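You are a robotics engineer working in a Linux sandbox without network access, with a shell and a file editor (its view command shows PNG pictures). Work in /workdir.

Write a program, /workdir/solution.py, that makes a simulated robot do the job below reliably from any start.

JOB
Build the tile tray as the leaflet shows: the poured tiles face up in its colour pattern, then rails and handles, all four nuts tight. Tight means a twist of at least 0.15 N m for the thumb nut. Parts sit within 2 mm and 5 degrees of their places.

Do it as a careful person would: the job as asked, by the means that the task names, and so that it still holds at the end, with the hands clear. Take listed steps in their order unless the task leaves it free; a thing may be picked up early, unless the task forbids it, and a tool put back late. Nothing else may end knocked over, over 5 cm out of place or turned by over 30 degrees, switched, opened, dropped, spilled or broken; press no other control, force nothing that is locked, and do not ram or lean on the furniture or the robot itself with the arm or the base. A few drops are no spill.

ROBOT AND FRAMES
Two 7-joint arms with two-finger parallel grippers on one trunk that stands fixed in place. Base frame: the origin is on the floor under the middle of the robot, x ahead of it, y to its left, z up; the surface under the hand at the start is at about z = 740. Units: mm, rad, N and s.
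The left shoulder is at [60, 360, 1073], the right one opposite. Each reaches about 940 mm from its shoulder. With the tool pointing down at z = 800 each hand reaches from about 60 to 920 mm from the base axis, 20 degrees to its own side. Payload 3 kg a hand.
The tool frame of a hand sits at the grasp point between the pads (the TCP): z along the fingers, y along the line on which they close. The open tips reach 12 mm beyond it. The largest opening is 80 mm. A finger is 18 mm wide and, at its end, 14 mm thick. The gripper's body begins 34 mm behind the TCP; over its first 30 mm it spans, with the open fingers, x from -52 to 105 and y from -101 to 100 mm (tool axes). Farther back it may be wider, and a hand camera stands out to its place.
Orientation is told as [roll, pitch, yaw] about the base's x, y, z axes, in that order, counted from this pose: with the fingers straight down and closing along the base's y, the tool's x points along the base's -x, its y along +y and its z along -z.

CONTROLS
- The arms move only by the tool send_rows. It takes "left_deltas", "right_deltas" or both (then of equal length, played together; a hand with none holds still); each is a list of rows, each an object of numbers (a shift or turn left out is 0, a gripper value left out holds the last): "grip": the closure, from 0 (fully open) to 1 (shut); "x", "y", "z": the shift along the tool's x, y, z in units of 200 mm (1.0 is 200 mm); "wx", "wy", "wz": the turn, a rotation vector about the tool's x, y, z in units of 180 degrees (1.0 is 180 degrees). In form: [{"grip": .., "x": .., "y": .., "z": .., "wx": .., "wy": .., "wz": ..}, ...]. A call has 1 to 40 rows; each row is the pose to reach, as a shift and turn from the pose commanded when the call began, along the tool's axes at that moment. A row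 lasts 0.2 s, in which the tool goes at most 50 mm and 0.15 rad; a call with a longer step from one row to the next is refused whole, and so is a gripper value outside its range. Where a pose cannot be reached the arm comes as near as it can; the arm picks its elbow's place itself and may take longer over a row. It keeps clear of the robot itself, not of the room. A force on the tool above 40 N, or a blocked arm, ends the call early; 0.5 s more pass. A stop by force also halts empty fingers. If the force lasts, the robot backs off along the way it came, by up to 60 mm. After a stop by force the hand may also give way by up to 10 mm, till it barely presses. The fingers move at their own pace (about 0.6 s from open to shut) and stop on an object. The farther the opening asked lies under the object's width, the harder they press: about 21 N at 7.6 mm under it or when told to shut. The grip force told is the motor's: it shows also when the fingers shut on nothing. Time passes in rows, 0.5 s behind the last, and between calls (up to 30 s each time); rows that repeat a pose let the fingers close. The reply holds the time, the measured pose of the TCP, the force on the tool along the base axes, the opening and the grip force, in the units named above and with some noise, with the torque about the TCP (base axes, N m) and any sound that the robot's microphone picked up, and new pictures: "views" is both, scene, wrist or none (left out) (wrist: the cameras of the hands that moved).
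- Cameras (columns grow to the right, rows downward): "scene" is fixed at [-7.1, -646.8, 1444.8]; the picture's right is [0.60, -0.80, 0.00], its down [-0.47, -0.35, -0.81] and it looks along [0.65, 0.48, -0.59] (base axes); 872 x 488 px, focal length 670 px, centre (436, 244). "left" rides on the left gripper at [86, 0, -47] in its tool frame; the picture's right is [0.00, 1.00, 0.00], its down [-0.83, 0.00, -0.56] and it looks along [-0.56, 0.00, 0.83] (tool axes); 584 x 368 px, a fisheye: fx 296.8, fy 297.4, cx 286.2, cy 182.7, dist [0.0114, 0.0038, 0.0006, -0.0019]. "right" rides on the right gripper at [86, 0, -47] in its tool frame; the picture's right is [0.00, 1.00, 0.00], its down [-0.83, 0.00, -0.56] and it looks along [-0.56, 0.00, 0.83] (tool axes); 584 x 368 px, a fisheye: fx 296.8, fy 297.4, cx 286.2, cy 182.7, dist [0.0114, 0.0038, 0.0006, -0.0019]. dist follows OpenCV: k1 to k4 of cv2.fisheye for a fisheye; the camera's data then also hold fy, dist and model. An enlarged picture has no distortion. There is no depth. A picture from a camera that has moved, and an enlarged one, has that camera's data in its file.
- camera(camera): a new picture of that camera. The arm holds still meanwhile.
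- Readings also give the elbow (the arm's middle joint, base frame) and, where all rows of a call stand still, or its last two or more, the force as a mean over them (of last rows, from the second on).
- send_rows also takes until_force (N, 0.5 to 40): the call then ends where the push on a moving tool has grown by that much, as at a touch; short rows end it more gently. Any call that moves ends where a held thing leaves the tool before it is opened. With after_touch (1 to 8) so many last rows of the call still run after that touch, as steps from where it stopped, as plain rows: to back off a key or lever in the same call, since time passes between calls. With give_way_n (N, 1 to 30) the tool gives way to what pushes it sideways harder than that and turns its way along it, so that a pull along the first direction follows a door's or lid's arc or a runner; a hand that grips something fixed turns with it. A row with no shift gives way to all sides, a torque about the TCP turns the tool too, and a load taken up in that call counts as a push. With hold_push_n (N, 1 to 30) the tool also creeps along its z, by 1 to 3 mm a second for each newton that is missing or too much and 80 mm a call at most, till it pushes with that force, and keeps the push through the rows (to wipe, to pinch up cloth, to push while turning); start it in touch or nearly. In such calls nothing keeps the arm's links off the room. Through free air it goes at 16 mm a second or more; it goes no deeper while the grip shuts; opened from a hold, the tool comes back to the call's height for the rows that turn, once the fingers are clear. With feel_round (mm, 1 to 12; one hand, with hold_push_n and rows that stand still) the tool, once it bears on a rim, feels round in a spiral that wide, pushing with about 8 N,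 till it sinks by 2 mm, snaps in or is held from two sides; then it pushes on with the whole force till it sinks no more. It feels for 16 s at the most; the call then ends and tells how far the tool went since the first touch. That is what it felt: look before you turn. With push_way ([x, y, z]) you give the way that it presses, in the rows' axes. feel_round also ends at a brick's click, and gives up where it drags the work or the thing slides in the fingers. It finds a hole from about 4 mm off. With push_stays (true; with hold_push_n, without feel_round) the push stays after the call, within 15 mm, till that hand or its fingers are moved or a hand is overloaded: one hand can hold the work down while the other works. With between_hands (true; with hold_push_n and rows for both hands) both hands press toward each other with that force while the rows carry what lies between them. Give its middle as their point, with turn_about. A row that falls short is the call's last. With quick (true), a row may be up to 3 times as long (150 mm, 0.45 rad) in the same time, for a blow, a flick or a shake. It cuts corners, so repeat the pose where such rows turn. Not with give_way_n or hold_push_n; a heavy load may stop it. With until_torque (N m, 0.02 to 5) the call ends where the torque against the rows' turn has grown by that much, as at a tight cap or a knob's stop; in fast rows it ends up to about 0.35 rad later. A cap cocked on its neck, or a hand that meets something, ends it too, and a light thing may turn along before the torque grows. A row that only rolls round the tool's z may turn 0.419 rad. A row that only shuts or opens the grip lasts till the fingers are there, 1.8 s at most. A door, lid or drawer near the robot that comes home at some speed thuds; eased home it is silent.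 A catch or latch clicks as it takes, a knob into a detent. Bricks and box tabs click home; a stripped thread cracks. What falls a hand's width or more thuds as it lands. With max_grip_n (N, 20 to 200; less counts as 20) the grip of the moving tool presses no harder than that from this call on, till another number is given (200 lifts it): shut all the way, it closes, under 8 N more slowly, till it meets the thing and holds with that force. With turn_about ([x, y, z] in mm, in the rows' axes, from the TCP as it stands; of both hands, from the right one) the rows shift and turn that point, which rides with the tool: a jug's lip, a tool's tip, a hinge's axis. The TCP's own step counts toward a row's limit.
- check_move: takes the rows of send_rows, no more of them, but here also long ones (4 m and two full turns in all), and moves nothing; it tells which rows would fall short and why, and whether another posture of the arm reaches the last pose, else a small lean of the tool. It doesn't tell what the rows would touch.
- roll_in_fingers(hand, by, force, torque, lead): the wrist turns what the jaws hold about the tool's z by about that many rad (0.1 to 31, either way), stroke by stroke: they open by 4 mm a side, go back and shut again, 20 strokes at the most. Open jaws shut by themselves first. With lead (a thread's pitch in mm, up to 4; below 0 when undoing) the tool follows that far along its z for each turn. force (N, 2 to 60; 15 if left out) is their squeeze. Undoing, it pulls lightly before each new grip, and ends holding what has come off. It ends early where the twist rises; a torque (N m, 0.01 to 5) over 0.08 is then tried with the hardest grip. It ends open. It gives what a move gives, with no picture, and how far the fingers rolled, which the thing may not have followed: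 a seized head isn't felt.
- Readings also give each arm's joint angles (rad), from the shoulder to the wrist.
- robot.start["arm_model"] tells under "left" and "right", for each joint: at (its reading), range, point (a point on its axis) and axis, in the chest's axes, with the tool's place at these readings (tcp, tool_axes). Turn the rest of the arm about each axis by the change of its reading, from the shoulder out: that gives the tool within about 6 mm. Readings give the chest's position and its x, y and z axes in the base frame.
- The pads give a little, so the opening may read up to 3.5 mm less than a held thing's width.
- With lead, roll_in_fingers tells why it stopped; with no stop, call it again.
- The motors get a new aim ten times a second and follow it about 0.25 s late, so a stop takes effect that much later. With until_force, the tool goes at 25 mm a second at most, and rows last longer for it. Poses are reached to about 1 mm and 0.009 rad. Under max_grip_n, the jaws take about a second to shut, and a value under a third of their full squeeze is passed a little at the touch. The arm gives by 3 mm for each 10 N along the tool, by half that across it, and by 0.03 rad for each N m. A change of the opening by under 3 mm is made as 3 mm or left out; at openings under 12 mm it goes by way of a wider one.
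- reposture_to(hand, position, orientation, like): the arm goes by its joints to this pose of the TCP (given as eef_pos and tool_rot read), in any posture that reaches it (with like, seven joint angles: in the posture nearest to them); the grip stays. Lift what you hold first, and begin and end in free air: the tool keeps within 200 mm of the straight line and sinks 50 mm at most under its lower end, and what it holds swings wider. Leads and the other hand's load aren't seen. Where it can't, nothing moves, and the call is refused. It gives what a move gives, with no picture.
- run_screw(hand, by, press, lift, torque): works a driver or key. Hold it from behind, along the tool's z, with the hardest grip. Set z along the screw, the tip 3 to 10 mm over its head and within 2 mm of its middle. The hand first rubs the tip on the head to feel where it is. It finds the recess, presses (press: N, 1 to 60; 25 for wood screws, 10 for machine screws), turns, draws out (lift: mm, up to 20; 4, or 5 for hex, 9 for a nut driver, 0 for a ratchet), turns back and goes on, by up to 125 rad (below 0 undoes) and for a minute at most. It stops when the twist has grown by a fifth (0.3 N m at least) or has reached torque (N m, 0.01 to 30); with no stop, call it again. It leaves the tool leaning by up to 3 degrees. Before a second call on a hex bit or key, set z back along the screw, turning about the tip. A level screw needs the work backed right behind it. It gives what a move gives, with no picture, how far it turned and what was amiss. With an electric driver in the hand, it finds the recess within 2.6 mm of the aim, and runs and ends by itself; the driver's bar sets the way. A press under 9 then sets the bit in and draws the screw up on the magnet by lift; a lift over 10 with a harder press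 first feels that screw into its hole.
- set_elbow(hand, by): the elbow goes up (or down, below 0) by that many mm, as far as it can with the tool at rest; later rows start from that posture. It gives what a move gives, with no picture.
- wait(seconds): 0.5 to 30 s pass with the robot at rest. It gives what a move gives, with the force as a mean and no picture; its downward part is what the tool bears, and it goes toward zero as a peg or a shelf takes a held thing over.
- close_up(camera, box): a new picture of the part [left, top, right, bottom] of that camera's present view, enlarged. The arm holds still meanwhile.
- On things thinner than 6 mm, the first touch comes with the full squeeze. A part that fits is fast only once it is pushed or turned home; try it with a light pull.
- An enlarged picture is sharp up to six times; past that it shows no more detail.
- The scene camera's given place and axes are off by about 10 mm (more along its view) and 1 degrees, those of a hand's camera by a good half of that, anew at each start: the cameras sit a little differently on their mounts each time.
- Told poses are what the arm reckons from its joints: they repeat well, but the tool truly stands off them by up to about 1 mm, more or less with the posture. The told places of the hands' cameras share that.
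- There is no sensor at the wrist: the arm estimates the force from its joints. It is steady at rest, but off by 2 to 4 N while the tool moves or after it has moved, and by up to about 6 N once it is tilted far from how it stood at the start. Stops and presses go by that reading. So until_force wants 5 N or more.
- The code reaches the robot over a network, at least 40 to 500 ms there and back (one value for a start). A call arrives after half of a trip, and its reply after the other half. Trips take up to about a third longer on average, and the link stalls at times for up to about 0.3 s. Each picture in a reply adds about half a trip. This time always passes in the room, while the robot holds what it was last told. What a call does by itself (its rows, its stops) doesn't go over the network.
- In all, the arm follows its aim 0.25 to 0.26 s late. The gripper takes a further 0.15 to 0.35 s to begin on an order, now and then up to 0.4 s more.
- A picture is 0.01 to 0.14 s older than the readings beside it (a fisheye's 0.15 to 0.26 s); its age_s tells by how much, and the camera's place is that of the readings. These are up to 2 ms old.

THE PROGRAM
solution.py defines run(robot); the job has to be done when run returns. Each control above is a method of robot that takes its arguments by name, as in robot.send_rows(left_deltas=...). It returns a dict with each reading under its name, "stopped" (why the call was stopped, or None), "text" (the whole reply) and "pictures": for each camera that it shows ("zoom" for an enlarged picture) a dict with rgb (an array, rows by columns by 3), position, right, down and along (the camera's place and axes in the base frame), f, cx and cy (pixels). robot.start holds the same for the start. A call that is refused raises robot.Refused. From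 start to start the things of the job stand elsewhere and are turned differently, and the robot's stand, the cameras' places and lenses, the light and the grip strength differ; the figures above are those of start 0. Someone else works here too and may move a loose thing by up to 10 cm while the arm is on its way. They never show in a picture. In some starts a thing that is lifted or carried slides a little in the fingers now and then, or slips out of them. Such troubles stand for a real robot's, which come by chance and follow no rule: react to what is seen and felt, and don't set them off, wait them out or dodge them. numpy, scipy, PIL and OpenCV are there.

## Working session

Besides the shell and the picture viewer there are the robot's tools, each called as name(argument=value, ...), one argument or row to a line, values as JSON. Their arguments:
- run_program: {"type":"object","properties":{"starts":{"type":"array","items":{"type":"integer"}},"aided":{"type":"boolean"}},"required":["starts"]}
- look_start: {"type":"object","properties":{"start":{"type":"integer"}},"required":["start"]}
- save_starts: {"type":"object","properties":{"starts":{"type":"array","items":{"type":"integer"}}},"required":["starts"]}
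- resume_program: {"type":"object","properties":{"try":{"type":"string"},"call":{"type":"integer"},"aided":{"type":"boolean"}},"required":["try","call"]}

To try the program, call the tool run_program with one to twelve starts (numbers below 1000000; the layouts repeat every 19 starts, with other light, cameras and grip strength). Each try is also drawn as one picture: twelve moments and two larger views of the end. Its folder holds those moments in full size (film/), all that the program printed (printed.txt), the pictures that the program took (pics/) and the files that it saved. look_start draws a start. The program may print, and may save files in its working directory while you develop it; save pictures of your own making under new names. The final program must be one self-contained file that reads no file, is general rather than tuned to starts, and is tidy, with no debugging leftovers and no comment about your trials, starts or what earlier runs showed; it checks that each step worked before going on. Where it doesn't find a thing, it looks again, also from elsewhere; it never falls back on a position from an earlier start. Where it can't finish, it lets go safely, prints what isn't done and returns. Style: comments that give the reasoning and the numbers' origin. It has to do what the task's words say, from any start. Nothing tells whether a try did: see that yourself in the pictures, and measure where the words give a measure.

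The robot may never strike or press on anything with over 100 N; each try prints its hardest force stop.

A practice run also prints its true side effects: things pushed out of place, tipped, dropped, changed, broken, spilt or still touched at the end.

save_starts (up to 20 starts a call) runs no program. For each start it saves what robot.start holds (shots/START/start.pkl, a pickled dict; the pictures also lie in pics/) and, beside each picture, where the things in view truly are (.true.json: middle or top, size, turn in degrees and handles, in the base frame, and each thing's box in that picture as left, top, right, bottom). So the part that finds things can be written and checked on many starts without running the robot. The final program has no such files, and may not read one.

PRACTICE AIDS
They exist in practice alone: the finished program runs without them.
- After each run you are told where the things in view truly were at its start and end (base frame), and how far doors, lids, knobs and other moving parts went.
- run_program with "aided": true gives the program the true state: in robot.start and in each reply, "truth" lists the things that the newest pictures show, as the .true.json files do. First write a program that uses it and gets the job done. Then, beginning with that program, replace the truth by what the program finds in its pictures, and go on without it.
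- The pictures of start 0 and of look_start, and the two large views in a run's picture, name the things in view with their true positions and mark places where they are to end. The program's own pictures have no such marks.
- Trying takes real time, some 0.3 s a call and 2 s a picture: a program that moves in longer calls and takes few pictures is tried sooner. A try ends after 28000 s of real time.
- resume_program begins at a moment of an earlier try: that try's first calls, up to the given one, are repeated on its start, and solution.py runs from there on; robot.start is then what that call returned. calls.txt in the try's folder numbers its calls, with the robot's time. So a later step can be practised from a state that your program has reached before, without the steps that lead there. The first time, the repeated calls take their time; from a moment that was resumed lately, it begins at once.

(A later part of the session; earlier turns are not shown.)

```bash
cd /workdir; cat src/0_head.py src/a_geometry.py src/b_parts.py src/c_camera.py
```

```text
"""Builds the poured tile tray."""

import itertools
from collections import Counter, namedtuple
from functools import cached_property, lru_cache

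import cv2
import numpy as np
from scipy import ndimage
from scipy.optimize import least_squares
from scipy.spatial.transform import Rotation

# Typical colours of each material as the hand cameras show them: facing up, in shade, and
# further ones such as pale marbling or glare. Only their ratios to the table's are used.
PALETTE = {
    "table": ((105, 135, 108), (105, 135, 108), (45, 60, 46), (70, 92, 72), (165, 188, 162)),
    "wood": ((185, 148, 92), (125, 103, 52)),
    "white": ((193, 190, 175), (150, 147, 130), (125, 122, 115)),
    "walnut": ((125, 88, 64), (62, 48, 34)),
    "strap": ((58, 56, 54), (32, 33, 30), (80, 78, 76)),
    "brass": ((215, 172, 62), (110, 95, 25), (240, 215, 110)),
    "orange": ((215, 130, 60), (215, 130, 60), (160, 85, 35)),
    "magenta": ((190, 65, 110), (190, 65, 110), (205, 130, 155), (120, 30, 65)),
    "teal": ((55, 145, 148), (55, 145, 148), (125, 180, 178), (25, 85, 90)),
    "purple": ((110, 72, 150), (110, 72, 150), (150, 125, 175), (60, 40, 100)),
    # These only serve to predict edges: no pixel is sorted under them.
    "steel": ((175, 172, 162), (175, 172, 162)),
    "hole": ((25, 17, 12), (25, 17, 12)),
    "paper": ((200, 195, 180), (200, 195, 180)),
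    "robot": ((60, 60, 60), (60, 60, 60)),
}
MATERIAL = {name: number for number, name in enumerate(PALETTE)}
# ----------------------------------------------------------------------------
# Poses (4 x 4 matrices, mm)
# ----------------------------------------------------------------------------

# The tool's axes with the fingers straight down and closing along the base's y.
DOWN = np.diag([-1.0, 1.0, -1.0])
UP = np.array([0.0, 0.0, 1.0])


def frame(position=(0, 0, 0), axes=None):
    pose = np.eye(4)
    pose[:3, 3] = position
    if axes is not None:
        pose[:3, :3] = axes
    return pose


def turn(vector):
    """The rotation matrix of a rotation vector."""
    return cv2.Rodrigues(np.asarray(vector, float))[0]


def turn_of(axes):
    """The rotation vector of a rotation matrix."""
    return Rotation.from_matrix(axes).as_rotvec()


def level(x, y, z, yaw=0.0):
    """The pose of a thing that lies level."""
    return frame((x, y, z), turn((0, 0, yaw)))


def upright(position, yaw=0.0, pitch=0.0):
    """A tool pose. At yaw 0 the camera is on the robot's side of the fingers;
    a positive pitch raises the camera and makes it look down more steeply."""
    return frame(position, turn((0, 0, yaw)) @ turn((0, pitch, 0)) @ DOWN)


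def inverse(pose):
    return frame(-pose[:3, :3].T @ pose[:3, 3], pose[:3, :3].T)


def apply(pose, points):
    return np.asarray(points, float) @ pose[:3, :3].T + pose[:3, 3]


def shifted(pose, shift):
    return frame(pose[:3, 3] + shift, pose[:3, :3])


def raised(pose, height):
    return shifted(pose, UP * height)


def yaw_of(pose):
    return np.arctan2(pose[1, 0], pose[0, 0])


def tilt_of(pose):
    return np.arccos(np.clip(pose[2, 2], -1, 1))


def wrap(angle, period=2 * np.pi):
    return (angle + period / 2) % period - period / 2


def unit(vector):
    return vector / np.maximum(np.linalg.norm(vector, axis=-1, keepdims=True), 1e-9)


def apart(a, b):
    """The level distance between two poses."""
    return float(np.linalg.norm(a[:2, 3] - b[:2, 3]))


# ----------------------------------------------------------------------------
# Shapes: lists of convex solids whose faces carry a material
# ----------------------------------------------------------------------------

class Solid:
    """A convex body between two rings of corners."""

    def __init__(self, first, second, material):
        count = len(first)
        self.corners = np.vstack([first, second]).astype(float)
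        faces = [[i, (i + 1) % count, count + (i + 1) % count, count + i] for i in range(count)]
        faces += [list(range(count)), list(range(count, 2 * count))]
        self.material = material
        self.middle = self.corners.mean(0)
        self.radius = np.linalg.norm(self.corners - self.middle, axis=1).max()
        planes, faces_at = [], {}
        for index, face in enumerate(faces):
            ring = self.corners[face]
            normal = unit(np.cross(ring, np.roll(ring, -1, 0)).sum(0))
            normal *= np.sign(normal @ (ring[0] - self.middle))
            planes.append([*normal, normal @ ring[0]])
            for pair in zip(face, face[1:] + face[:1]):
                faces_at.setdefault(tuple(sorted(pair)), []).append(index)
        self.planes = np.array(planes)
        self.edges = np.array(list(faces_at))
        self.edge_faces = np.array(list(faces_at.values()))

    def moved(self, pose):
        return Solid(*np.split(apply(pose, self.corners), 2), self.material)

    def looks(self, pose):
        """For each face its row of TINTS: faces that don't point up lie in shade."""
        return 2 * MATERIAL[self.material] + (self.planes[:, :3] @ pose[2, :3] < 0.5)

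    def entry(self, eye, rays):
        """How far each ray goes till it enters (inf if it misses), and through which face."""
        slope = rays @ self.planes[:, :3].T
        slope[np.abs(slope) < 1e-9] = 1e-9
        reach = (self.planes[:, 3] - self.planes[:, :3] @ eye) / slope
        entering = np.where(slope < 0, reach, -np.inf)
        near, far = entering.max(1), np.where(slope > 0, reach, np.inf).min(1)
        return np.where((near < far) & (near > 0), near, np.inf), entering.argmax(1)

    def top(self, pose, spots, margin):
        """The height of the solid, grown by `margin`, over level spots (-inf beside it)."""
        normals = self.planes[:, :3] @ pose[:3, :3].T
        sideways = np.linalg.norm(normals[:, :2], axis=1)
        room = self.planes[:, 3] + normals @ pose[:3, 3] + margin * sideways - spots @ normals[:, :2].T
        rise = np.where(np.abs(normals[:, 2]) < 1e-6, 1e-6, normals[:, 2])
        top, bottom = (room / rise)[:, rise > 0].min(1), (room / rise)[:, rise < 0].max(1)
        return np.where(top >= bottom, top, -np.inf)


def prism(outline, z0, z1, material, taper=1.0):
    outline = np.asarray(outline, float)
    middle = outline.mean(0)
    return Solid(np.insert(outline, 2, z0, 1), np.insert(middle + (outline - middle) * taper, 2, z1, 1), material)


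def rectangle(length, width, x=0.0, y=0.0):
    return np.array([[-1, -1], [1, -1], [1, 1], [-1, 1]]) * [length / 2, width / 2] + [x, y]


def circle(diameter, x=0.0, y=0.0, count=20):
    angles = np.arange(count) * 2 * np.pi / count
    return np.column_stack([np.cos(angles), np.sin(angles)]) * diameter / 2 + [x, y]


def extruded(profile, axis, start, end, material):
    """A bar along x (axis 0) or y (axis 1) with a profile given as (across, z)."""
    profile = np.asarray(profile, float)
    return Solid(np.insert(profile, axis, start, 1), np.insert(profile, axis, end, 1), material)


# ----------------------------------------------------------------------------
# The kit, as measured in calibrated close-ups. Each part's origin is the middle of
# its underside, with x along its length.
# ----------------------------------------------------------------------------

TABLE_Z = 740.0
FLOOR = 12.0                 # the base board's top over the table: 10 mm on 2 mm feet
PITCH = 53.0                 # of the pockets; 4 mm ridges leave 49 mm for a 48 mm tile
STUD_X, STUD_Y, STUD_TOP = 119.0, 93.0, 41.0
TILE_WIDTH, TILE_HEIGHT = 48.0, 8.4
RAIL_HEIGHT, HANDLE_HEIGHT, HANDLE_FOOT, BAR_WIDTH = 16.0, 36.0, 4.0, 18.0
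NUT_WIDTH, NUT_HEIGHT = 21.0, 15.0
STUDS = [level(end * STUD_X, side * STUD_Y, 0) for end, side in ((-1, 1), (1, -1), (1, 1), (-1, -1))]
TIP = 12.0                   # the fingertips reach this far beyond the TCP

# The leaflet's rows in the order of its steps 2 to 4, each from left to right. Half a turn
# of the tray gives the same pattern, so either long side may count as the back.
PATTERN = (("orange", "magenta", "teal", "purple"),
           ("magenta", "teal", "teal", "magenta"),
           ("purple", "teal", "magenta", "orange"))
COLOURS = ("orange", "magenta", "teal", "purple")


def tray_shape():
    floor = FLOOR - 0.2
    shape = [prism(rectangle(257.8, 204.2), 1.7, floor, "wood")]
    ridge = np.array([[-2, 0], [2, 0], [2, 4.2], [1, 5.9], [-1, 5.9], [-2, 4.2]]) + [0, floor]
    for line in np.arange(-2, 2.1) * PITCH:
        shape.append(extruded(ridge + [line, 0], 1, -1.5 * PITCH - 2, 1.5 * PITCH + 2, "white"))
    for line in np.arange(-1.5, 1.6) * PITCH:
        shape.append(extruded(ridge + [line, 0], 0, -2 * PITCH - 2, 2 * PITCH + 2, "white"))
    for end in (-1, 1):
        shape.append(prism(rectangle(19, 166, end * 119.3), floor, FLOOR + 14.5, "walnut"))
    return shape + [solid.moved(stud) for stud in STUDS for solid in stud_shape()]


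def stud_shape():
    outline = circle(6.0, count=12)
    return [prism(outline, FLOOR - 0.2, STUD_TOP - 1.7, "steel"),
            prism(outline, STUD_TOP - 1.7, STUD_TOP - 0.2, "steel", taper=0.6)]


def tile_shape(colour):
    corner = np.array([[24, 21.8], [23.35, 23.35], [21.8, 24]])
    outline = np.vstack([corner @ turn((0, 0, quarter * np.pi / 2))[:2, :2].T for quarter in range(4)])
    return [prism(outline, 0.2, TILE_HEIGHT - 0.6, "white"), prism(outline, TILE_HEIGHT - 0.6, TILE_HEIGHT, colour)]


def rail_shape():
    holes = [prism(circle(7.6, end * STUD_X, 0, 16), -0.02, RAIL_HEIGHT - 0.08, "hole") for end in (-1, 1)]
    return [prism(rectangle(257.6, 17.7), 0, RAIL_HEIGHT - 0.1, "walnut"), *holes]


def handle_shape():
    shape = [prism(rectangle(99.6, 17.8), HANDLE_HEIGHT - 5, HANDLE_HEIGHT, "strap")]
    for end in (-1, 1):
        riser = np.array([[60.4, HANDLE_FOOT], [54.4, HANDLE_FOOT], [43.8, 35], [49.8, 35]]) * [end, 1]
        shape.append(prism(rectangle(47.6, 17.8, end * 78.2), 0, HANDLE_FOOT, "strap"))
        shape.append(extruded(riser, 1, -8.9, 8.9, "strap"))
    return shape


def nut_shape():
    return [prism(circle(20.8, count=24), 0, 12.8, "brass"), prism(circle(18.2, count=24), 12.8, 15, "brass")]


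def leaflet_shape(lean):
    """The sheet, 420 x 300 mm, with the room above its stand's foot, which reaches 195 mm back.
    The origin is the middle of its lower edge, y points backwards."""
    return [extruded([[0, 0], [195, 0], [195, 5], [300 * np.sin(lean), 300 * np.cos(lean)]], 0, -210, 210, "paper")]


@lru_cache(maxsize=None)
def finger_shape(gap):
    """What the hand hides from its own camera, in the tool's frame and a little oversize."""
    shape = [prism(rectangle(90, 210), -90, -31, "robot")]
    for side in (-1, 1):
        for profile in ([[0, 12.3], [15, 12.3], [15, -7], [0, -7]], [[8, -3], [15, -3], [28, -20], [28, -40], [8, -40]]):
            shape.append(extruded((np.array(profile) + [gap / 2, 0]) * [side, 1], 0, -11, 11, "robot"))
    return shape


SHAPES = {"tray": tray_shape(), "rail": rail_shape(), "handle": handle_shape(), "nut": nut_shape(),
          "leaflet": leaflet_shape(np.radians(25)), **{colour: tile_shape(colour) for colour in COLOURS}}
CORNERS = {kind: np.vstack([solid.corners for solid in shape]) for kind, shape in SHAPES.items()}


@lru_cache(maxsize=None)
def masking_shape(kind):
    """A box, 4 mm oversize, that covers a held part in pictures."""
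    length, width, height = CORNERS[kind].max(0)
    return [prism(rectangle(2 * length + 8, 2 * width + 8), -4, height + 4, "robot")]


class Place(namedtuple("Place", "kind x y z yaw")):
    """Where a part belongs, in the tray's frame."""

    @property
    def pose(self):
        return level(*self[1:])


# In the leaflet's order: the tiles row by row, the side rails, the handles, the nuts.
PLACES = (
    [Place(colour, (column - 1.5) * PITCH, (1 - row) * PITCH, FLOOR, 0)
     for row, colours in enumerate(PATTERN) for column, colour in enumerate(colours)]
    + [Place("rail", 0, side * STUD_Y, FLOOR, 0) for side in (1, -1)]
    + [Place("handle", end * STUD_X, 0, FLOOR + RAIL_HEIGHT, np.pi / 2) for end in (-1, 1)]
    + [Place("nut", *stud[:2, 3], FLOOR + RAIL_HEIGHT + HANDLE_FOOT, 0) for stud in STUDS])


@lru_cache(maxsize=None)
def assembly(places):
    """The tray with the parts of these places, as one shape."""
    return SHAPES["tray"] + [solid.moved(place.pose) for place in places for solid in SHAPES[place.kind]]
# ----------------------------------------------------------------------------
# Pictures
# ----------------------------------------------------------------------------

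class View:
    """A hand camera's picture, with the tool's pose and opening at that moment."""

    def __init__(self, picture, tool, mount, gap):
        self.rgb = np.ascontiguousarray(picture["rgb"])
        self.size = np.array(self.rgb.shape[1::-1])
        self.focal = np.array([picture["f"], picture.get("fy", picture["f"])], float)
        self.centre = np.array([picture["cx"], picture["cy"]], float)
        self.dist = np.asarray(picture["dist"], float) if picture.get("model") == "fisheye" else None
        self.tool = tool
        self.hand = [(finger_shape(round(gap)), tool)]  # the bodies that ride with the camera
        self.pose = tool @ mount  # the camera's

    @property
    def eye(self):
        return self.pose[:3, 3]

    def _bend(self, angle):
        square, k = angle * angle, self.dist
        return 1 + square * (k[0] + square * (k[1] + square * (k[2] + square * k[3])))

    def project(self, points):
        local = (np.asarray(points, float) - self.eye) @ self.pose[:3, :3]
        if self.dist is None:
            scale = 1 / np.maximum(local[..., 2], 1e-3)
        else:
            radius = np.hypot(local[..., 0], local[..., 1]) + 1e-9
            angle = np.minimum(np.arctan2(radius, local[..., 2]), 1.6)
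            scale = angle * self._bend(angle) / radius
        return local[..., :2] * scale[..., None] * self.focal + self.centre

    def rays(self, pixels):
        flat = (np.asarray(pixels, float) - self.centre) / self.focal
        if self.dist is None:
            ahead = np.ones(flat.shape[:-1])
        else:
            bent = angle = np.hypot(flat[..., 0], flat[..., 1]) + 1e-9
            for _ in range(3):
                angle = bent / self._bend(angle)
            ahead = bent / np.tan(angle)
        return unit(np.concatenate([flat, ahead[..., None]], -1)) @ self.pose[:3, :3].T

    def on_level(self, pixels, z):
        rays = self.rays(pixels)
        return self.eye + rays * ((z - self.eye[2]) / np.minimum(rays[..., 2], -1e-3))[..., None]

    def shows(self, pixels, margin=2):
        inside = np.all((pixels >= margin) & (pixels <= self.size - 1 - margin), -1)
        if self.dist is not None:  # a fisheye's corners are black beyond about 325 px
            inside &= np.linalg.norm(pixels - self.centre, axis=-1) < 318 - margin
        return inside

    def colours(self, pixels):
        pixels = np.asarray(pixels, np.float32)
        return cv2.remap(self.rgb, pixels[..., 0], pixels[..., 1], cv2.INTER_LINEAR,
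                         borderMode=cv2.BORDER_REPLICATE)

    @cached_property
    def materials(self):
        """For each pixel the material with the nearest typical colour."""
        tints = tint(cv2.GaussianBlur(self.rgb, (0, 0), 0.8))
        samples, table = tints[::4, ::4].reshape(-1, 3), TABLE_TINT
        for _ in range(3):
            near = np.linalg.norm((samples - table)[:, :2], axis=1) < 0.12
            if near.mean() > 0.05:
                table = np.median(samples[near], 0)
        numbers, colours = zip(*SORTED)
        typical = (tint(colours) - tint(colours[0]) + table).astype(np.float32)
        return np.array(numbers)[(2 * tints @ typical.T - (typical ** 2).sum(1)).argmax(-1)]


def tint(rgb):
    """Redness, blueness and (weighted low, since shadows change it) brightness, as logarithms:
    differences between two tints don't depend on a camera's exposure and colour cast."""
    logs = np.log(np.asarray(rgb, np.float32) + 15)  # the offset keeps grain in the dark small
    return np.stack([logs[..., 0] - logs[..., 1], logs[..., 2] - logs[..., 1], 0.35 * logs.mean(-1)], -1)


TINTS = tint([colours[:2] for colours in PALETTE.values()]).reshape(-1, 3)
SORTED = [(MATERIAL[name], colour) for name in list(PALETTE)[:MATERIAL["steel"]] for colour in PALETTE[name]]
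TABLE_TINT = np.array([-0.16, -0.18, 1.67])  # the hand cameras' casts move it by about 0.05


# ----------------------------------------------------------------------------
# Fitting a shape's edges to a picture
# ----------------------------------------------------------------------------

def cast(scene, eye, rays):
    """Distance and look of the first thing along each ray; scene: (shape, pose) pairs."""
    depth = np.full(len(rays), np.inf)
    look = np.zeros(len(rays), int)  # the table's, where no shape is hit
    for shape, pose in scene:
        own_eye, own_rays = (eye - pose[:3, 3]) @ pose[:3, :3], rays @ pose[:3, :3]
        for solid in shape:
            toward = solid.middle - own_eye
            near = np.flatnonzero(toward @ toward - (own_rays @ toward) ** 2 < solid.radius ** 2)
            if len(near):
                reach, face = solid.entry(own_eye, own_rays[near])
                first = reach < depth[near]
                depth[near[first]], look[near[first]] = reach[first], solid.looks(pose)[face[first]]
    return depth, look


class Outline:
    """Points on those edges of a shape that a view should show as a change of colour."""

    def __init__(self, view, shape, pose, around, spacing=5.0):
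        eye = apply(inverse(pose), view.eye)
        points, tangents, owners = [], [], []
        for number, solid in enumerate(shape):
            front = (solid.planes[:, :3] @ eye > solid.planes[:, 3])[solid.edge_faces]
            looks = solid.looks(pose)[solid.edge_faces]
            wanted = (front[:, 0] != front[:, 1]) | (front.all(1) & (looks[:, 0] != looks[:, 1]))
            ends = solid.corners[solid.edges[wanted]]
            pixels = view.project(apply(pose, ends))
            counts = np.clip(np.round(np.linalg.norm(pixels[:, 1] - pixels[:, 0], axis=1) / spacing), 1, 120)
            for (a, b), count in zip(ends, counts.astype(int)):
                points.append(a + (b - a) * ((np.arange(count) + 0.5) / count)[:, None])
                tangents.append(np.tile(unit(b - a), (count, 1)))
                owners.append(np.full(count, number))
        points, tangents, owners = map(np.concatenate, (points, tangents, owners))
        world = apply(pose, points)
        pixels = view.project(world)
        along = unit(view.project(apply(pose, points + 0.1 * tangents)) - pixels)
        keep = view.shows(pixels, 5)
        points, owners, world, pixels, along = (a[keep] for a in (points, owners, world, pixels, along))
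        normals = along[:, ::-1] * [1, -1]

        # What lies 1.5 px to either side tells which change to expect; fingers spoil a wider band.
        steps = np.array([0.0, -1.5, 1.5, -7.0, 7.0])[:, None, None]
        rays = view.rays(pixels + steps * normals).reshape(-1, 3)
        scene = [(shape, pose), *around, *view.hand]
        depth, look = (a.reshape(5, -1) for a in cast(scene, view.eye, rays))
        change = TINTS[look[2]] - TINTS[look[1]]
        keep = ((depth[0] > np.linalg.norm(world - view.eye, axis=1) - 1.0)
                & (look // 2 != MATERIAL["robot"]).all(0)
                & (np.linalg.norm(change, axis=1) > 0.12))
        self.view = view
        self.points, self.owners, self.pixels = points[keep], owners[keep], pixels[keep]
        self.normals, self.change = normals[keep], change[keep]

    def __len__(self):
        return len(self.points)

    def search(self, span):
        """Finds for each point the three likeliest edges within `span` px along its normal."""
        reach = int(np.ceil(span)) + 3
        offsets = np.arange(-reach, reach + 1.0)
        line = self.pixels[:, None] + offsets[:, None] * self.normals[:, None]
        along = (self.normals[:, ::-1] * [1, -1])[:, None]
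        profile = tint(np.mean([self.view.colours(line + side * along) for side in (-1.5, 0, 1.5)], 0))
        slope = ndimage.gaussian_filter1d(profile, 1.0, axis=1, order=1, mode="nearest")
        size = np.linalg.norm(self.change, axis=1)[:, None]
        rise = np.maximum(np.einsum("nsc,nc->ns", slope, self.change) / size, 0)
        rise *= self.view.shows(line)
        # A blurred step of the expected size has a slope of about 0.3 of it per pixel.
        score = np.minimum(rise / (0.3 * size), 1) * (rise / (np.linalg.norm(slope, axis=2) + 1e-6)) ** 2
        before, here, after = rise[:, :-2], rise[:, 1:-1], rise[:, 2:]
        score = score[:, 1:-1] * ((here > before) & (here >= after))
        place = offsets[1:-1] + 0.5 * (before - after) / np.minimum(before - 2 * here + after, -1e-9)
        best = np.argsort(-score * np.exp(-0.5 * (offsets[1:-1] / reach) ** 2), axis=1)[:, :3]
        self.scores = np.take_along_axis(score, best, 1)
        self.offsets = np.clip(np.take_along_axis(place, best, 1), -reach, reach)

    def shift(self, pose):
        """How far along their normals the points move when the shape takes this pose (px)."""
        return ((self.view.project(apply(pose, self.points)) - self.pixels) * self.normals).sum(1)

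    def pull(self, shift, blur):
        """Toward which offset the edges near `shift` pull each point, and how surely."""
        weights = self.scores ** 2 * np.exp(-0.5 * ((self.offsets - shift[:, None]) / blur) ** 2)
        total = weights.sum(1)
        return (weights * self.offsets).sum(1) / (total + 1e-9), total / (total + 0.1)

    def support(self, pose):
        """Which points have a clear edge within 1.5 px."""
        return ((np.abs(self.offsets - self.shift(pose)[:, None]) < 1.5) & (self.scores > 0.2)).any(1)


# How far a thing is likely to shift (mm) and turn (rad) along its own axes: a fit's prior.
ON_TABLE = np.array([20, 20, 0, 0, 0, 0.4])
CLOSE = np.array([20, 20, 0.7, 0, 0, 0.4])     # a close-up also shows the arm's error in height
ON_TOP = np.array([20, 20, 8, 0.15, 0.15, 0.4])  # a part that lies on other things
FREE = np.array([20, 20, 20, 0.4, 0.4, 0.4])


def nudged(pose, step):
    return pose @ frame(step[:3], turn(step[3:]))


def fit(view, shape, pose, around=(), freedom=ON_TABLE, spans=(4.0, 1.5)):
    """Moves a shape onto its edges in a view, searching `spans` (mm) round it in turn.
    Returns the pose and the share of the expected edge that was found."""
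    basis = np.diag(freedom)[np.flatnonzero(freedom)]
    first, total = pose, np.zeros(len(basis))
    for span in spans:
        outline = Outline(view, shape, pose, around)
        if len(outline) < 8:
            return pose, 0.0
        scale = view.focal[0] / np.median(np.linalg.norm(apply(pose, outline.points) - view.eye, axis=1))
        reach = np.clip(span * scale, 3, 60)
        outline.search(reach * 1.3)
        slope = np.column_stack([outline.shift(nudged(first, (total + 1e-3 * e) @ basis)) / 1e-3
                                 for e in np.eye(len(basis))])
        # The points of one edge share its bias, so each counts as no surer than 1.5 mm.
        weight = 1 / (0.5 + (1.5 * scale) ** 2)
        step = np.zeros(len(basis))
        for share in np.repeat(np.linspace(0, 1, 7), 2):  # from a wide pull to a narrow one
            target, sure = outline.pull(slope @ step, (0.7 * reach) ** (1 - share) * 0.8 ** share)
            weighed = slope.T * sure * weight
            step = np.linalg.solve(weighed @ slope + np.eye(len(basis)), weighed @ target - total)
        total = total + step
        pose = nudged(first, total @ basis)
    return pose, float(outline.support(pose).mean())
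```

```bash
cd /workdir; cat src/d_table.py src/e_arm.py
```

```text
# ----------------------------------------------------------------------------
# Finding things
# ----------------------------------------------------------------------------

def ringed(z, length, width, x=0.0, ring=7.0):
    """A top face, and with a negative weight the band round it."""
    inner, outer = length * width, (length + 2 * ring) * (width + 2 * ring)
    against = 0.5 / (outer - inner)
    return [(z, rectangle(length, width, x), 1 + against * inner),
            (z, rectangle(length + 2 * ring, width + 2 * ring, x), -against * outer)]


# What a thing looks like from above: (height, outline, weight) patches, and the yaws to try (degrees).
TEMPLATES = {
    "tray": (ringed(FLOOR, 258, 204, ring=12), range(0, 180, 4)),
    "leaflet": ([(0, rectangle(410, 20, 0, 12), 1.0), (0, rectangle(410, 14, 0, -9), -0.7),
                 (0, rectangle(14, 12, -224, 2), -0.3), (0, rectangle(14, 12, 224, 2), -0.3)], range(-136, -43, 2)),
    "rail": (ringed(RAIL_HEIGHT, 258, 18, ring=9), range(0, 180, 2)),
    "handle": ([(z, outline, weight * share)
                for share, *face in ((0.5, HANDLE_HEIGHT, 100, 18), (0.25, HANDLE_FOOT, 42, 18, 81),
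                                     (0.25, HANDLE_FOOT, 42, 18, -81))
                for z, outline, weight in ringed(*face)], range(0, 180, 3)),
    "nut": (ringed(NUT_HEIGHT - 1, 17, 17, ring=9), [0]),
    **{colour: (ringed(TILE_HEIGHT, TILE_WIDTH, TILE_WIDTH), range(0, 90, 6)) for colour in COLOURS},
}
# The materials that speak for a thing: its own first, then those that blur and glare turn it into.
MARKS = {
    "tray": {"wood": 1, "walnut": 1, "orange": 1, "white": 0.6, "magenta": 0.8, "teal": 0.8, "purple": 0.8},
    "leaflet": {"white": 1},
    "rail": {"walnut": 1, "white": 0.6, "wood": 0.6},
    "handle": {"strap": 1, "white": 0.5},
    "nut": {"brass": 1, "wood": 0.6, "orange": 0.5},
    "orange": {"orange": 1, "wood": 0.8, "walnut": 0.5, "white": 0.3},
    **{colour: {colour: 1, "white": 0.3} for colour in ("magenta", "teal", "purple")},
}
CELL = 3.0     # mm, of the plans in which templates are matched
RANGE = 640.0  # farther off, a fisheye's pixel covers over 2 mm and the view is too flat


@lru_cache(maxsize=None)
def kernels(kind, degrees):
    """A template turned by a yaw, as one correlation kernel for each height."""
    patches = TEMPLATES[kind][0]
    turned = [outline @ turn((0, 0, np.radians(degrees)))[:2, :2].T / CELL for _, outline, _ in patches]
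    half = np.ceil(np.abs(np.vstack(turned)).max(0)).astype(int) + 1
    layers = {}
    for (z, _, weight), outline in zip(patches, turned):
        fine = np.zeros((2 * half[::-1] + 1) * 4, np.float32)
        cv2.fillConvexPoly(fine, np.round((outline + half + 0.5) * 4 - 0.5).astype(np.int32), 1)
        patch = cv2.resize(fine, None, fx=0.25, fy=0.25, interpolation=cv2.INTER_AREA)
        layers[z] = layers.get(z, 0) + patch * (weight / patch.sum())
    return layers


def plan(views, masks, low, high, z):
    """The mean of the views' masks, drawn from above at one height. NaN marks hidden pixels."""
    x, y = np.meshgrid(np.arange(low[0], high[0], CELL), np.arange(low[1], high[1], CELL))
    total, count = np.zeros((2, *x.shape), np.float32)
    for view, mask in zip(views, masks):
        pixels = view.project(np.stack([x, y, np.full_like(x, z)], -1)).astype(np.float32)
        values = cv2.remap(mask.astype(np.float32), pixels[..., 0], pixels[..., 1], cv2.INTER_LINEAR)
        seen = view.shows(pixels) & ~np.isnan(values)
        total += np.where(seen, values, 0)
        count += seen
    return total / np.maximum(count, 1)


def matches(views, masks, kind, least):
    """Poses on the table at which a thing's template scores at least so much, the best first."""
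    patches, yaws = TEMPLATES[kind]
    spots = np.vstack([view.on_level(np.argwhere(mask[::3, ::3] > 0.55)[:, ::-1] * 3, TABLE_Z + patches[0][0])
                       for view, mask in zip(views, masks)])[:, :2]
    if len(spots) < 4:
        return []
    low, high = spots.min(0) - 30, spots.max(0) + 30
    plans = {z: plan(views, masks, low, high, TABLE_Z + z) for z in kernels(kind, 0)}
    if plans[patches[0][0]].sum() * CELL ** 2 < least * cv2.contourArea(patches[0][1].astype(np.float32)):
        return []
    best, best_yaw = np.zeros((2, *plans[patches[0][0]].shape))
    for yaw in yaws:
        score = sum(cv2.filter2D(plans[z], -1, kernel, borderType=cv2.BORDER_CONSTANT)
                    for z, kernel in kernels(kind, yaw).items())
        best_yaw[score > best] = yaw
        best = np.maximum(best, score)
    peaks = np.argwhere((best >= least) & (best == ndimage.maximum_filter(best, 7)))
    return [level(*(low + CELL * peak[::-1]), TABLE_Z, np.radians(best_yaw[tuple(peak)]))
            for peak in sorted(peaks, key=lambda peak: -best[tuple(peak)])[:12]]


@lru_cache(maxsize=None)
def face_points(kind):
    """Points spread over a thing's top faces."""
    steps = np.linspace(-0.8, 0.8, 5)
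    return np.array([[*(outline.mean(0) + (outline[2] - outline.mean(0)) * (a, b)), z]
                     for z, outline, weight in TEMPLATES[kind][0] if weight > 0 for a in steps for b in steps])


def marked(view, kind):
    """For each pixel how much it speaks for a kind of thing."""
    return np.array([MARKS[kind].get(name, 0.0) for name in PALETTE], np.float32)[view.materials]


class Thing:
    """Something that lies level on the table, or else `on_top` of other things."""

    def __init__(self, kind, pose, on_top=False):
        self.kind, self.pose, self.on_top = kind, pose, on_top

    @property
    def body(self):
        return SHAPES[self.kind], self.pose

    @property
    def corners(self):
        return apply(self.pose, CORNERS[self.kind])

    @property
    def points(self):
        return np.vstack([self.corners, apply(self.pose, face_points(self.kind))])


class Relief:
    """The height of some bodies over each mm of the table, grown sideways by a margin."""

    LOW, SIZE = np.array([100, -1000]), np.array([1200, 2000])

    def __init__(self, bodies, margin):
        self.heights = np.full(self.SIZE, TABLE_Z, np.float32)
        for shape, pose in bodies:
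            for solid in shape:
                corners = apply(pose, solid.corners)[:, :2]
                (x0, y0), (x1, y1) = self.cells(corners.min(0) - margin), self.cells(corners.max(0) + margin) + 1
                tops = solid.top(pose, np.mgrid[x0:x1, y0:y1].reshape(2, -1).T + self.LOW, margin)
                patch = self.heights[x0:x1, y0:y1]
                np.maximum(patch, tops.reshape(patch.shape), out=patch)

    def fill(self, height):
        np.maximum(self.heights, TABLE_Z + height, out=self.heights)

    def cells(self, points):
        return np.clip(np.round(points[..., :2] - self.LOW).astype(int), 0, self.SIZE - 1)

    def under(self, points):
        cells = self.cells(points)
        return self.heights[cells[..., 0], cells[..., 1]]

    def clearance(self, points):
        """How far these points could still sink."""
        return float((points[..., 2] - self.under(points)).min())


class Table:
    """What is known to stand on the table, kept up to date from pictures."""

    def __init__(self):
        self.outline = self.tray = self.leaflet = None
        self.loose, self.in_hand = [], []
        self.built = []  # the tray's filled places

    def bodies(self, *without):
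        things = [thing for thing in (self.tray, self.leaflet, *self.loose) if thing and thing not in without]
        return ([thing.body for thing in things]
                + [(SHAPES[place.kind], self.tray.pose @ place.pose) for place in self.built if place not in without])

    def assembly(self, *without):
        """The tray with what is mounted on it, as one shape."""
        return assembly(tuple(place for place in self.built if place not in without))

    def relief(self, margin, *without):
        relief = Relief(self.bodies(*without), margin)
        if self.outline is not None:  # the wall stands right behind the table
            relief.heights[int(self.outline[:, 0].max() + 10 - Relief.LOW[0]):] = 2000
        return relief

    def inside(self, spots):
        """How far inside the table's edge these spots lie."""
        inward = unit(np.roll(self.outline, -1, 0) - self.outline)[:, ::-1] * [-1, 1]
        return (np.asarray(spots)[..., :2] @ inward.T - (self.outline * inward).sum(1)).min(-1)

    def missing(self):
        """The kinds of which fewer are known than the kit has."""
        known = self.loose + self.in_hand + self.built
        return Counter(place.kind for place in PLACES) - Counter(part.kind for part in known)

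    def expected(self, view, bodies):
        """The material that every third pixel should show; "paper" also stands for all beyond
        the table, and "robot" for all that is too far off to judge."""
        width, height = view.size
        pixels = np.stack(np.meshgrid(np.arange(1, width + 2, 3), np.arange(1, height + 2, 3)), -1)
        materials = cast([*bodies, *view.hand], view.eye, view.rays(pixels).reshape(-1, 3))[1] // 2
        materials = materials.reshape(pixels.shape[:2])
        if self.outline is not None:
            spots = view.on_level(pixels, TABLE_Z + 8)
            materials[(materials == 0) & (self.inside(spots) < -8)] = MATERIAL["paper"]
            materials[np.linalg.norm(spots - view.eye, axis=-1) > RANGE] = MATERIAL["robot"]
        return materials

    @staticmethod
    def enlarged(view, coarse, grow=1):
        """A mask made from `expected`, grown by some of its cells and brought to the picture's size."""
        coarse = ndimage.maximum_filter(coarse, 2 * grow + 1)
        return coarse.repeat(3, 0).repeat(3, 1)[:view.size[1], :view.size[0]]

    def unexplained(self, view, kind, expected):
        """For each pixel how much it speaks for a thing of this kind that isn't known yet.
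        On the bare table all of the kind's marks count, on other things only its own material."""
        own = MATERIAL[next(iter(MARKS[kind]))]
        mask = np.where(self.enlarged(view, (expected != 0) & (expected != MATERIAL["paper"])),
                        view.materials == own, marked(view, kind))
        mask *= ~self.enlarged(view, (expected == own) | (expected == MATERIAL["paper"]))
        return np.where(self.enlarged(view, expected == MATERIAL["robot"]), np.nan, mask)

    def find_outline(self, views):
        """The table's edge: the hull of the largest green patch."""
        self.outline, low, high = None, np.array([200, -1000]), np.array([1300, 1000])
        masks = [np.where(self.enlarged(view, self.expected(view, []) != 0), np.nan, view.materials == 0)
                 for view in views]
        green = cv2.morphologyEx((plan(views, masks, low, high, TABLE_Z) > 0.6).astype(np.uint8),
                                 cv2.MORPH_OPEN, np.ones((7, 7), np.uint8))
        patches, count = ndimage.label(green)
        if count:
            cells = np.argwhere(patches == 1 + np.bincount(patches[patches > 0] - 1).argmax())[:, ::-1]
            self.outline = low + CELL * cv2.convexHull(cells.astype(np.int32))[:, 0]

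    def find_large(self, views, kind):
        """The tray or the leaflet: the best match whose edges some view bears out."""
        masks = [self.unexplained(view, kind, self.expected(view, [])) for view in views]
        for pose in matches(views, masks, kind, 0.4):
            if self.inside(pose[:3, 3]) > 80:  # else it is the wall behind the table
                shape = self.assembly() if kind == "tray" else SHAPES[kind]
                fits = [fit(view, shape, pose, spans=(14, 8, 4, 2)) for view in views]
                found = [support * len(Outline(view, shape, pose, [])) for view, (pose, support) in zip(views, fits)]
                pose, support = fits[np.argmax(found)]
                if support > 0.5:
                    return Thing(kind, pose)
        return None

    @staticmethod
    def sight(view, thing, around):
        """The share of a thing's top that a view should show, and how much that part looks like it."""
        points = apply(thing.pose, face_points(thing.kind))
        pixels, distances = view.project(points), np.linalg.norm(points - view.eye, axis=1)
        depth = cast([*around, thing.body, *view.hand], view.eye, unit(points - view.eye))[0]
        shown = view.shows(pixels, 4) & (depth > distances - 4) & (distances < RANGE)
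        if not shown.any():
            return 0.0, 0.0
        columns, rows = pixels[shown].round().astype(int).T
        return shown.mean(), marked(view, thing.kind)[rows, columns].mean()

    def best_view(self, views, thing):
        """The nearest view with all of a thing in its frame and most of it unhidden, if any."""
        around, best, highest = self.bodies(thing), None, 0
        for view in views:
            shown = self.sight(view, thing, around)[0] * view.shows(view.project(thing.corners), 6).all()
            worth = shown / np.linalg.norm(view.eye - thing.pose[:3, 3])
            if shown > 0.7 and worth > highest:
                best, highest = view, worth
        return best

    def confirm(self, view, thing, spans, freedom=ON_TABLE):
        """Refits a thing; tells whether edges and colour bear it out there."""
        around = self.bodies(thing)
        pose, support = fit(view, *thing.body, around, ON_TOP if thing.on_top else freedom, spans)
        shown, likeness = self.sight(view, Thing(thing.kind, pose), around)
        note('    confirm', thing.kind, pose[:3, 3], tilt_of(pose), support, shown, likeness) if thing.on_top else 0  # dbg
        # A nut's flanks mirror the table and teal is close to its green: their outlines are faint.
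        # On the tray's many colours it takes more likeness to be sure.
        if (shown < 0.3 or likeness < (0.65 if thing.on_top else 0.4)
                or support < {"nut": 0.25, "teal": 0.4}.get(thing.kind, 0.55)):
            return False
        thing.pose = pose
        return True

    def observe(self, views):
        """Follows the loose parts that the views show, drops those that are gone and adds new ones."""
        for thing in list(self.loose):
            view = self.best_view(views, thing)
            if view is None:
                sights = [self.sight(view, thing, self.bodies(thing)) for view in views]
                gone = any(shown > 0.35 and likeness < 0.25 for shown, likeness in sights)
            else:
                gone = not self.confirm(view, thing, (5, 2))
            if gone:
                self.loose.remove(thing)
        self.discover(views)

    def discover(self, views):
        for kind in self.missing():
            expected = [self.expected(view, self.bodies()) for view in views]
            masks = [self.unexplained(view, kind, materials) for view, materials in zip(views, expected)]
            for pose in matches(views, masks, kind, 0.35):
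                if kind in self.missing() and not self.add(views, Thing(kind, pose), (9, 4, 2)) and len(views) == 1:
                    any(self.add(views, thing, (14, 7, 3, 2)) for thing in self.lifted(views[0], Thing(kind, pose)))

    def lifted(self, view, thing):
        """A match assumes the table's height. These lie on the same line of sight, on top of other things."""
        relief, top = self.relief(0), apply(thing.pose, UP * TEMPLATES[thing.kind][0][0][0])
        for height in range(6, 45, 6):
            pose = shifted(thing.pose, (view.eye - top) * height / (view.eye - top)[2])
            ground = relief.under(apply(pose, face_points(thing.kind))) - TABLE_Z
            if np.percentile(ground, 40) - 3 < height < ground.max() + 3:
                yield Thing(thing.kind, pose, on_top=True)

    def add(self, views, thing, spans):
        """Takes up a matched thing if a fit bears it out and it is none of the known ones."""
        view = self.best_view(views, thing)
        if view is None or not self.confirm(view, thing, spans):
            return False
        rays = unit(apply(thing.pose, face_points(thing.kind)) - view.eye)
        alike = [body for body in self.bodies() if body[0] is SHAPES[thing.kind]]
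        if np.isfinite(cast(alike, view.eye, rays)[0]).mean() < 0.4:
            self.loose.append(thing)
        return True


# ----------------------------------------------------------------------------
# The arms
# ----------------------------------------------------------------------------

# The hand camera in the tool's frame as the robot's description gives it.
MOUNT = frame((86, 0, -47), np.array([[0, 1, 0], [-0.8268, 0, -0.5624], [-0.5624, 0, 0.8268]]).T)
OPEN = 80.0
HOME_JOINTS = [-0.3, 0.18, 0.0, 1.84, 0.0, 1.13, -0.3]  # of either arm at home, with its elbow straight up


class Mishap(Exception):
    """A step went wrong in a way that looking again may mend."""


class Unfinished(Exception):
    """The job can't go on."""


class Arm:
    def __init__(self, robot, readings, name):
        self.robot, self.readings, self.name = robot, readings, name
        self.side = 1 if name == "left" else -1
        self.shoulder = np.array([60.0, 360.0 * self.side, 1073.0])
        self.mount = MOUNT
        self.lens = robot.start["pictures"][name]
        # Out of the other arm's way, and far enough out that the elbow stays ahead of the shoulder.
        self.home = upright((640, 540 * self.side, 1070))
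        self.thing = self.held = None  # the part in the fingers, and its pose in the tool's frame
        self.forget_aim()

    def call(self, control, **arguments):
        try:
            reply = getattr(self.robot, control)(**arguments)
        except self.robot.Refused as refusal:
            raise Mishap(f"{control} was refused: {refusal}") from refusal
        self.readings.update(reply)
        return reply

    @property
    def pose(self):
        axes = Rotation.from_euler("xyz", self.readings[self.name + "_tool_rot"]).as_matrix() @ DOWN
        return frame(self.readings[self.name + "_eef_pos"], axes)

    @property
    def gap(self):
        return float(self.readings[self.name + "_finger_gap"])

    @property
    def swing(self):
        """The third joint's angle: it creeps up on long ways, and the joints' ranges are lost to it."""
        return abs(self.readings[self.name + "_joint angles"][2])

    # -- what the arm can reach

    def azimuth(self, position):
        return np.arctan2(position[1] - self.shoulder[1], position[0] - self.shoulder[0])

    def yaw_middle(self, position):
        """The yaw that puts the last joint in the middle of its range."""
        return self.azimuth(position) - self.side * np.pi / 4

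    def coordinates(self, pose):
        """Position, lean (a level rotation vector) and yaw, counted as the last joint turns:
        a straight line in these never takes that joint through its stop."""
        axis = np.cross(-UP, pose[:3, 2])
        lean = unit(axis) * np.arctan2(np.linalg.norm(axis), -pose[2, 2])
        middle = self.yaw_middle(pose[:3, 3])
        yaw = middle + wrap(yaw_of(turn(-lean) @ pose[:3, :3] @ DOWN) - middle)
        return np.array([*pose[:3, 3], *lean[:2], yaw])

    @staticmethod
    def pose_at(coordinates):
        return frame(coordinates[:3], turn((*coordinates[3:5], 0)) @ turn((0, 0, coordinates[5])) @ DOWN)

    def spare_reach(self, positions, way=-UP):
        """How many mm the arm could still stretch with its fingers pointing that way. By arm_model the
        wrist lies 207 mm behind the TCP, 88 mm off the tool's axis and at most 719 mm from the shoulder."""
        offset = self.shoulder - (positions - 207 * way)
        along = offset @ way
        return 719 - np.hypot(along, np.sqrt(np.abs((offset ** 2).sum(-1) - along ** 2)) - 88)

    def twist(self, pose):
        return abs(self.coordinates(pose)[5] - self.yaw_middle(pose[:3, 3]))

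    def reaches(self, pose):
        """The last joint turns 2.86 rad either way; the elbow's swing uses up to 0.35 of that."""
        return 6 < self.spare_reach(pose[:3, 3], pose[:3, 2]) < 500 and self.twist(pose) < 2.5

    # -- moving

    def forget_aim(self):
        """Rows count from the commanded pose, which no reading tells. Each free move lands about
        0.4 mm and 3 mrad off it at random, so a running mean of the landings finds it."""
        self.aim, self.landings = self.pose, 1

    def path(self, start, stations, step):
        """Poses through the stations, at most `step` mm and 0.14 rad apart."""
        poses, here = [], self.coordinates(start)
        for station in stations:
            there = self.coordinates(station)
            change = there - here
            count = max(np.linalg.norm(change[:3]) / step, np.linalg.norm(change[3:]) / 0.14, 1)
            poses += [self.pose_at(here + change * share) for share in np.linspace(0, 1, int(np.ceil(count)) + 1)[1:]]
            here = there
        return poses

    def rows(self, poses, gap=None):
        back, rows = inverse(self.aim), []
        for pose in poses:
            step = back @ pose
            values = [*step[:3, 3] / 200, *turn_of(step[:3, :3]) / np.pi]
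            rows.append(dict(zip(("x", "y", "z", "wx", "wy", "wz"), map(float, values))))
            if gap is not None:
                rows[-1]["grip"] = float(np.clip(1 - gap / OPEN, 0, 1))
        return rows

    def send(self, stations, step, gap=None, **options):
        """Goes through the stations; tells why it was stopped early, or None."""
        poses = self.path(self.aim, stations, step)
        for first in range(0, len(poses), 40):
            batch = poses[first:first + 40]
            stopped = self.call("send_rows", **{self.name + "_deltas": self.rows(batch, gap)}, **options)["stopped"]
            if stopped:
                self.forget_aim()
                return stopped
            self.aim = batch[-1]
        return None

    def move(self, *stations, step=45.0, gap=None):
        """A move through free air."""
        stopped = self.send(stations, step, gap)
        if stopped:
            raise Mishap(stopped)
        miss = inverse(self.aim) @ self.pose
        miss = np.concatenate([miss[:3, 3], turn_of(miss[:3, :3])])
        if np.linalg.norm(miss[:3]) > 6 or np.linalg.norm(miss[3:]) > 0.05:
            self.forget_aim()
            raise Mishap(f"the {self.name} arm fell short")
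        self.landings += 1
        self.aim = nudged(self.aim, miss / min(self.landings, 6))

    def feel(self, goal, step, force):
        """A slow move that ends at a touch; tells whether there was one."""
        stopped = self.send([goal], step, until_force=force)
        if stopped and "force" not in stopped:
            raise Mishap(stopped)
        return bool(stopped)

    def straighten(self):
        """Brings the elbow back up; the arm has to be at home."""
        self.call("reposture_to", hand=self.name, position=self.home[:3, 3].tolist(), orientation=[0, 0, 0],
                  like=HOME_JOINTS)
        self.forget_aim()

    def set_gap(self, gap):
        self.call("send_rows", **{self.name + "_deltas": [{"grip": float(np.clip(1 - gap / OPEN, 0, 1))}]})

    # -- looking

    def view(self, picture):
        view = View(picture, self.pose, self.mount, self.gap)
        if self.thing:
            self.thing.pose = view.tool @ self.held
        return view

    def look(self):
        """The camera's whole picture, in which a held part counts as part of the hand."""
        view = self.view(self.call("camera", camera=self.name)["pictures"][self.name])
        if self.thing:
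            view.hand.append((masking_shape(self.thing.kind), self.thing.pose))
        return view

    def zoom(self, points):
        """An enlarged picture that shows these points."""
        lens = self.view(self.lens)
        pixels = lens.project(points)
        low, high = np.maximum(pixels.min(0) - 4, 0), np.minimum(pixels.max(0) + 4, lens.size)
        if (high - low).min() < 20:
            low, high = np.zeros(2), lens.size
        box = [int(value) for value in (*low, *high)]
        return self.view(self.call("close_up", camera=self.name, box=box)["pictures"]["zoom"])

    def vantage(self, point, distance, swing=0.0, pitch=0.25, aside=0.0):
        """A tool pose whose camera looks at a point, `swing` off the line from the shoulder.
        Where that is out of reach it looks more flatly, and so from nearer to the robot."""
        for flatter in np.arange(0, 0.8, 0.08):
            tool = upright((0, 0, 0), self.azimuth(point) + swing * (1 - flatter), pitch - flatter)
            camera = tool @ self.mount
            tool = shifted(tool, point - apply(camera, (aside, 0, distance)))
            if self.spare_reach(tool[:3, 3], tool[:3, 2]) > 15:
                break
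        return tool
```

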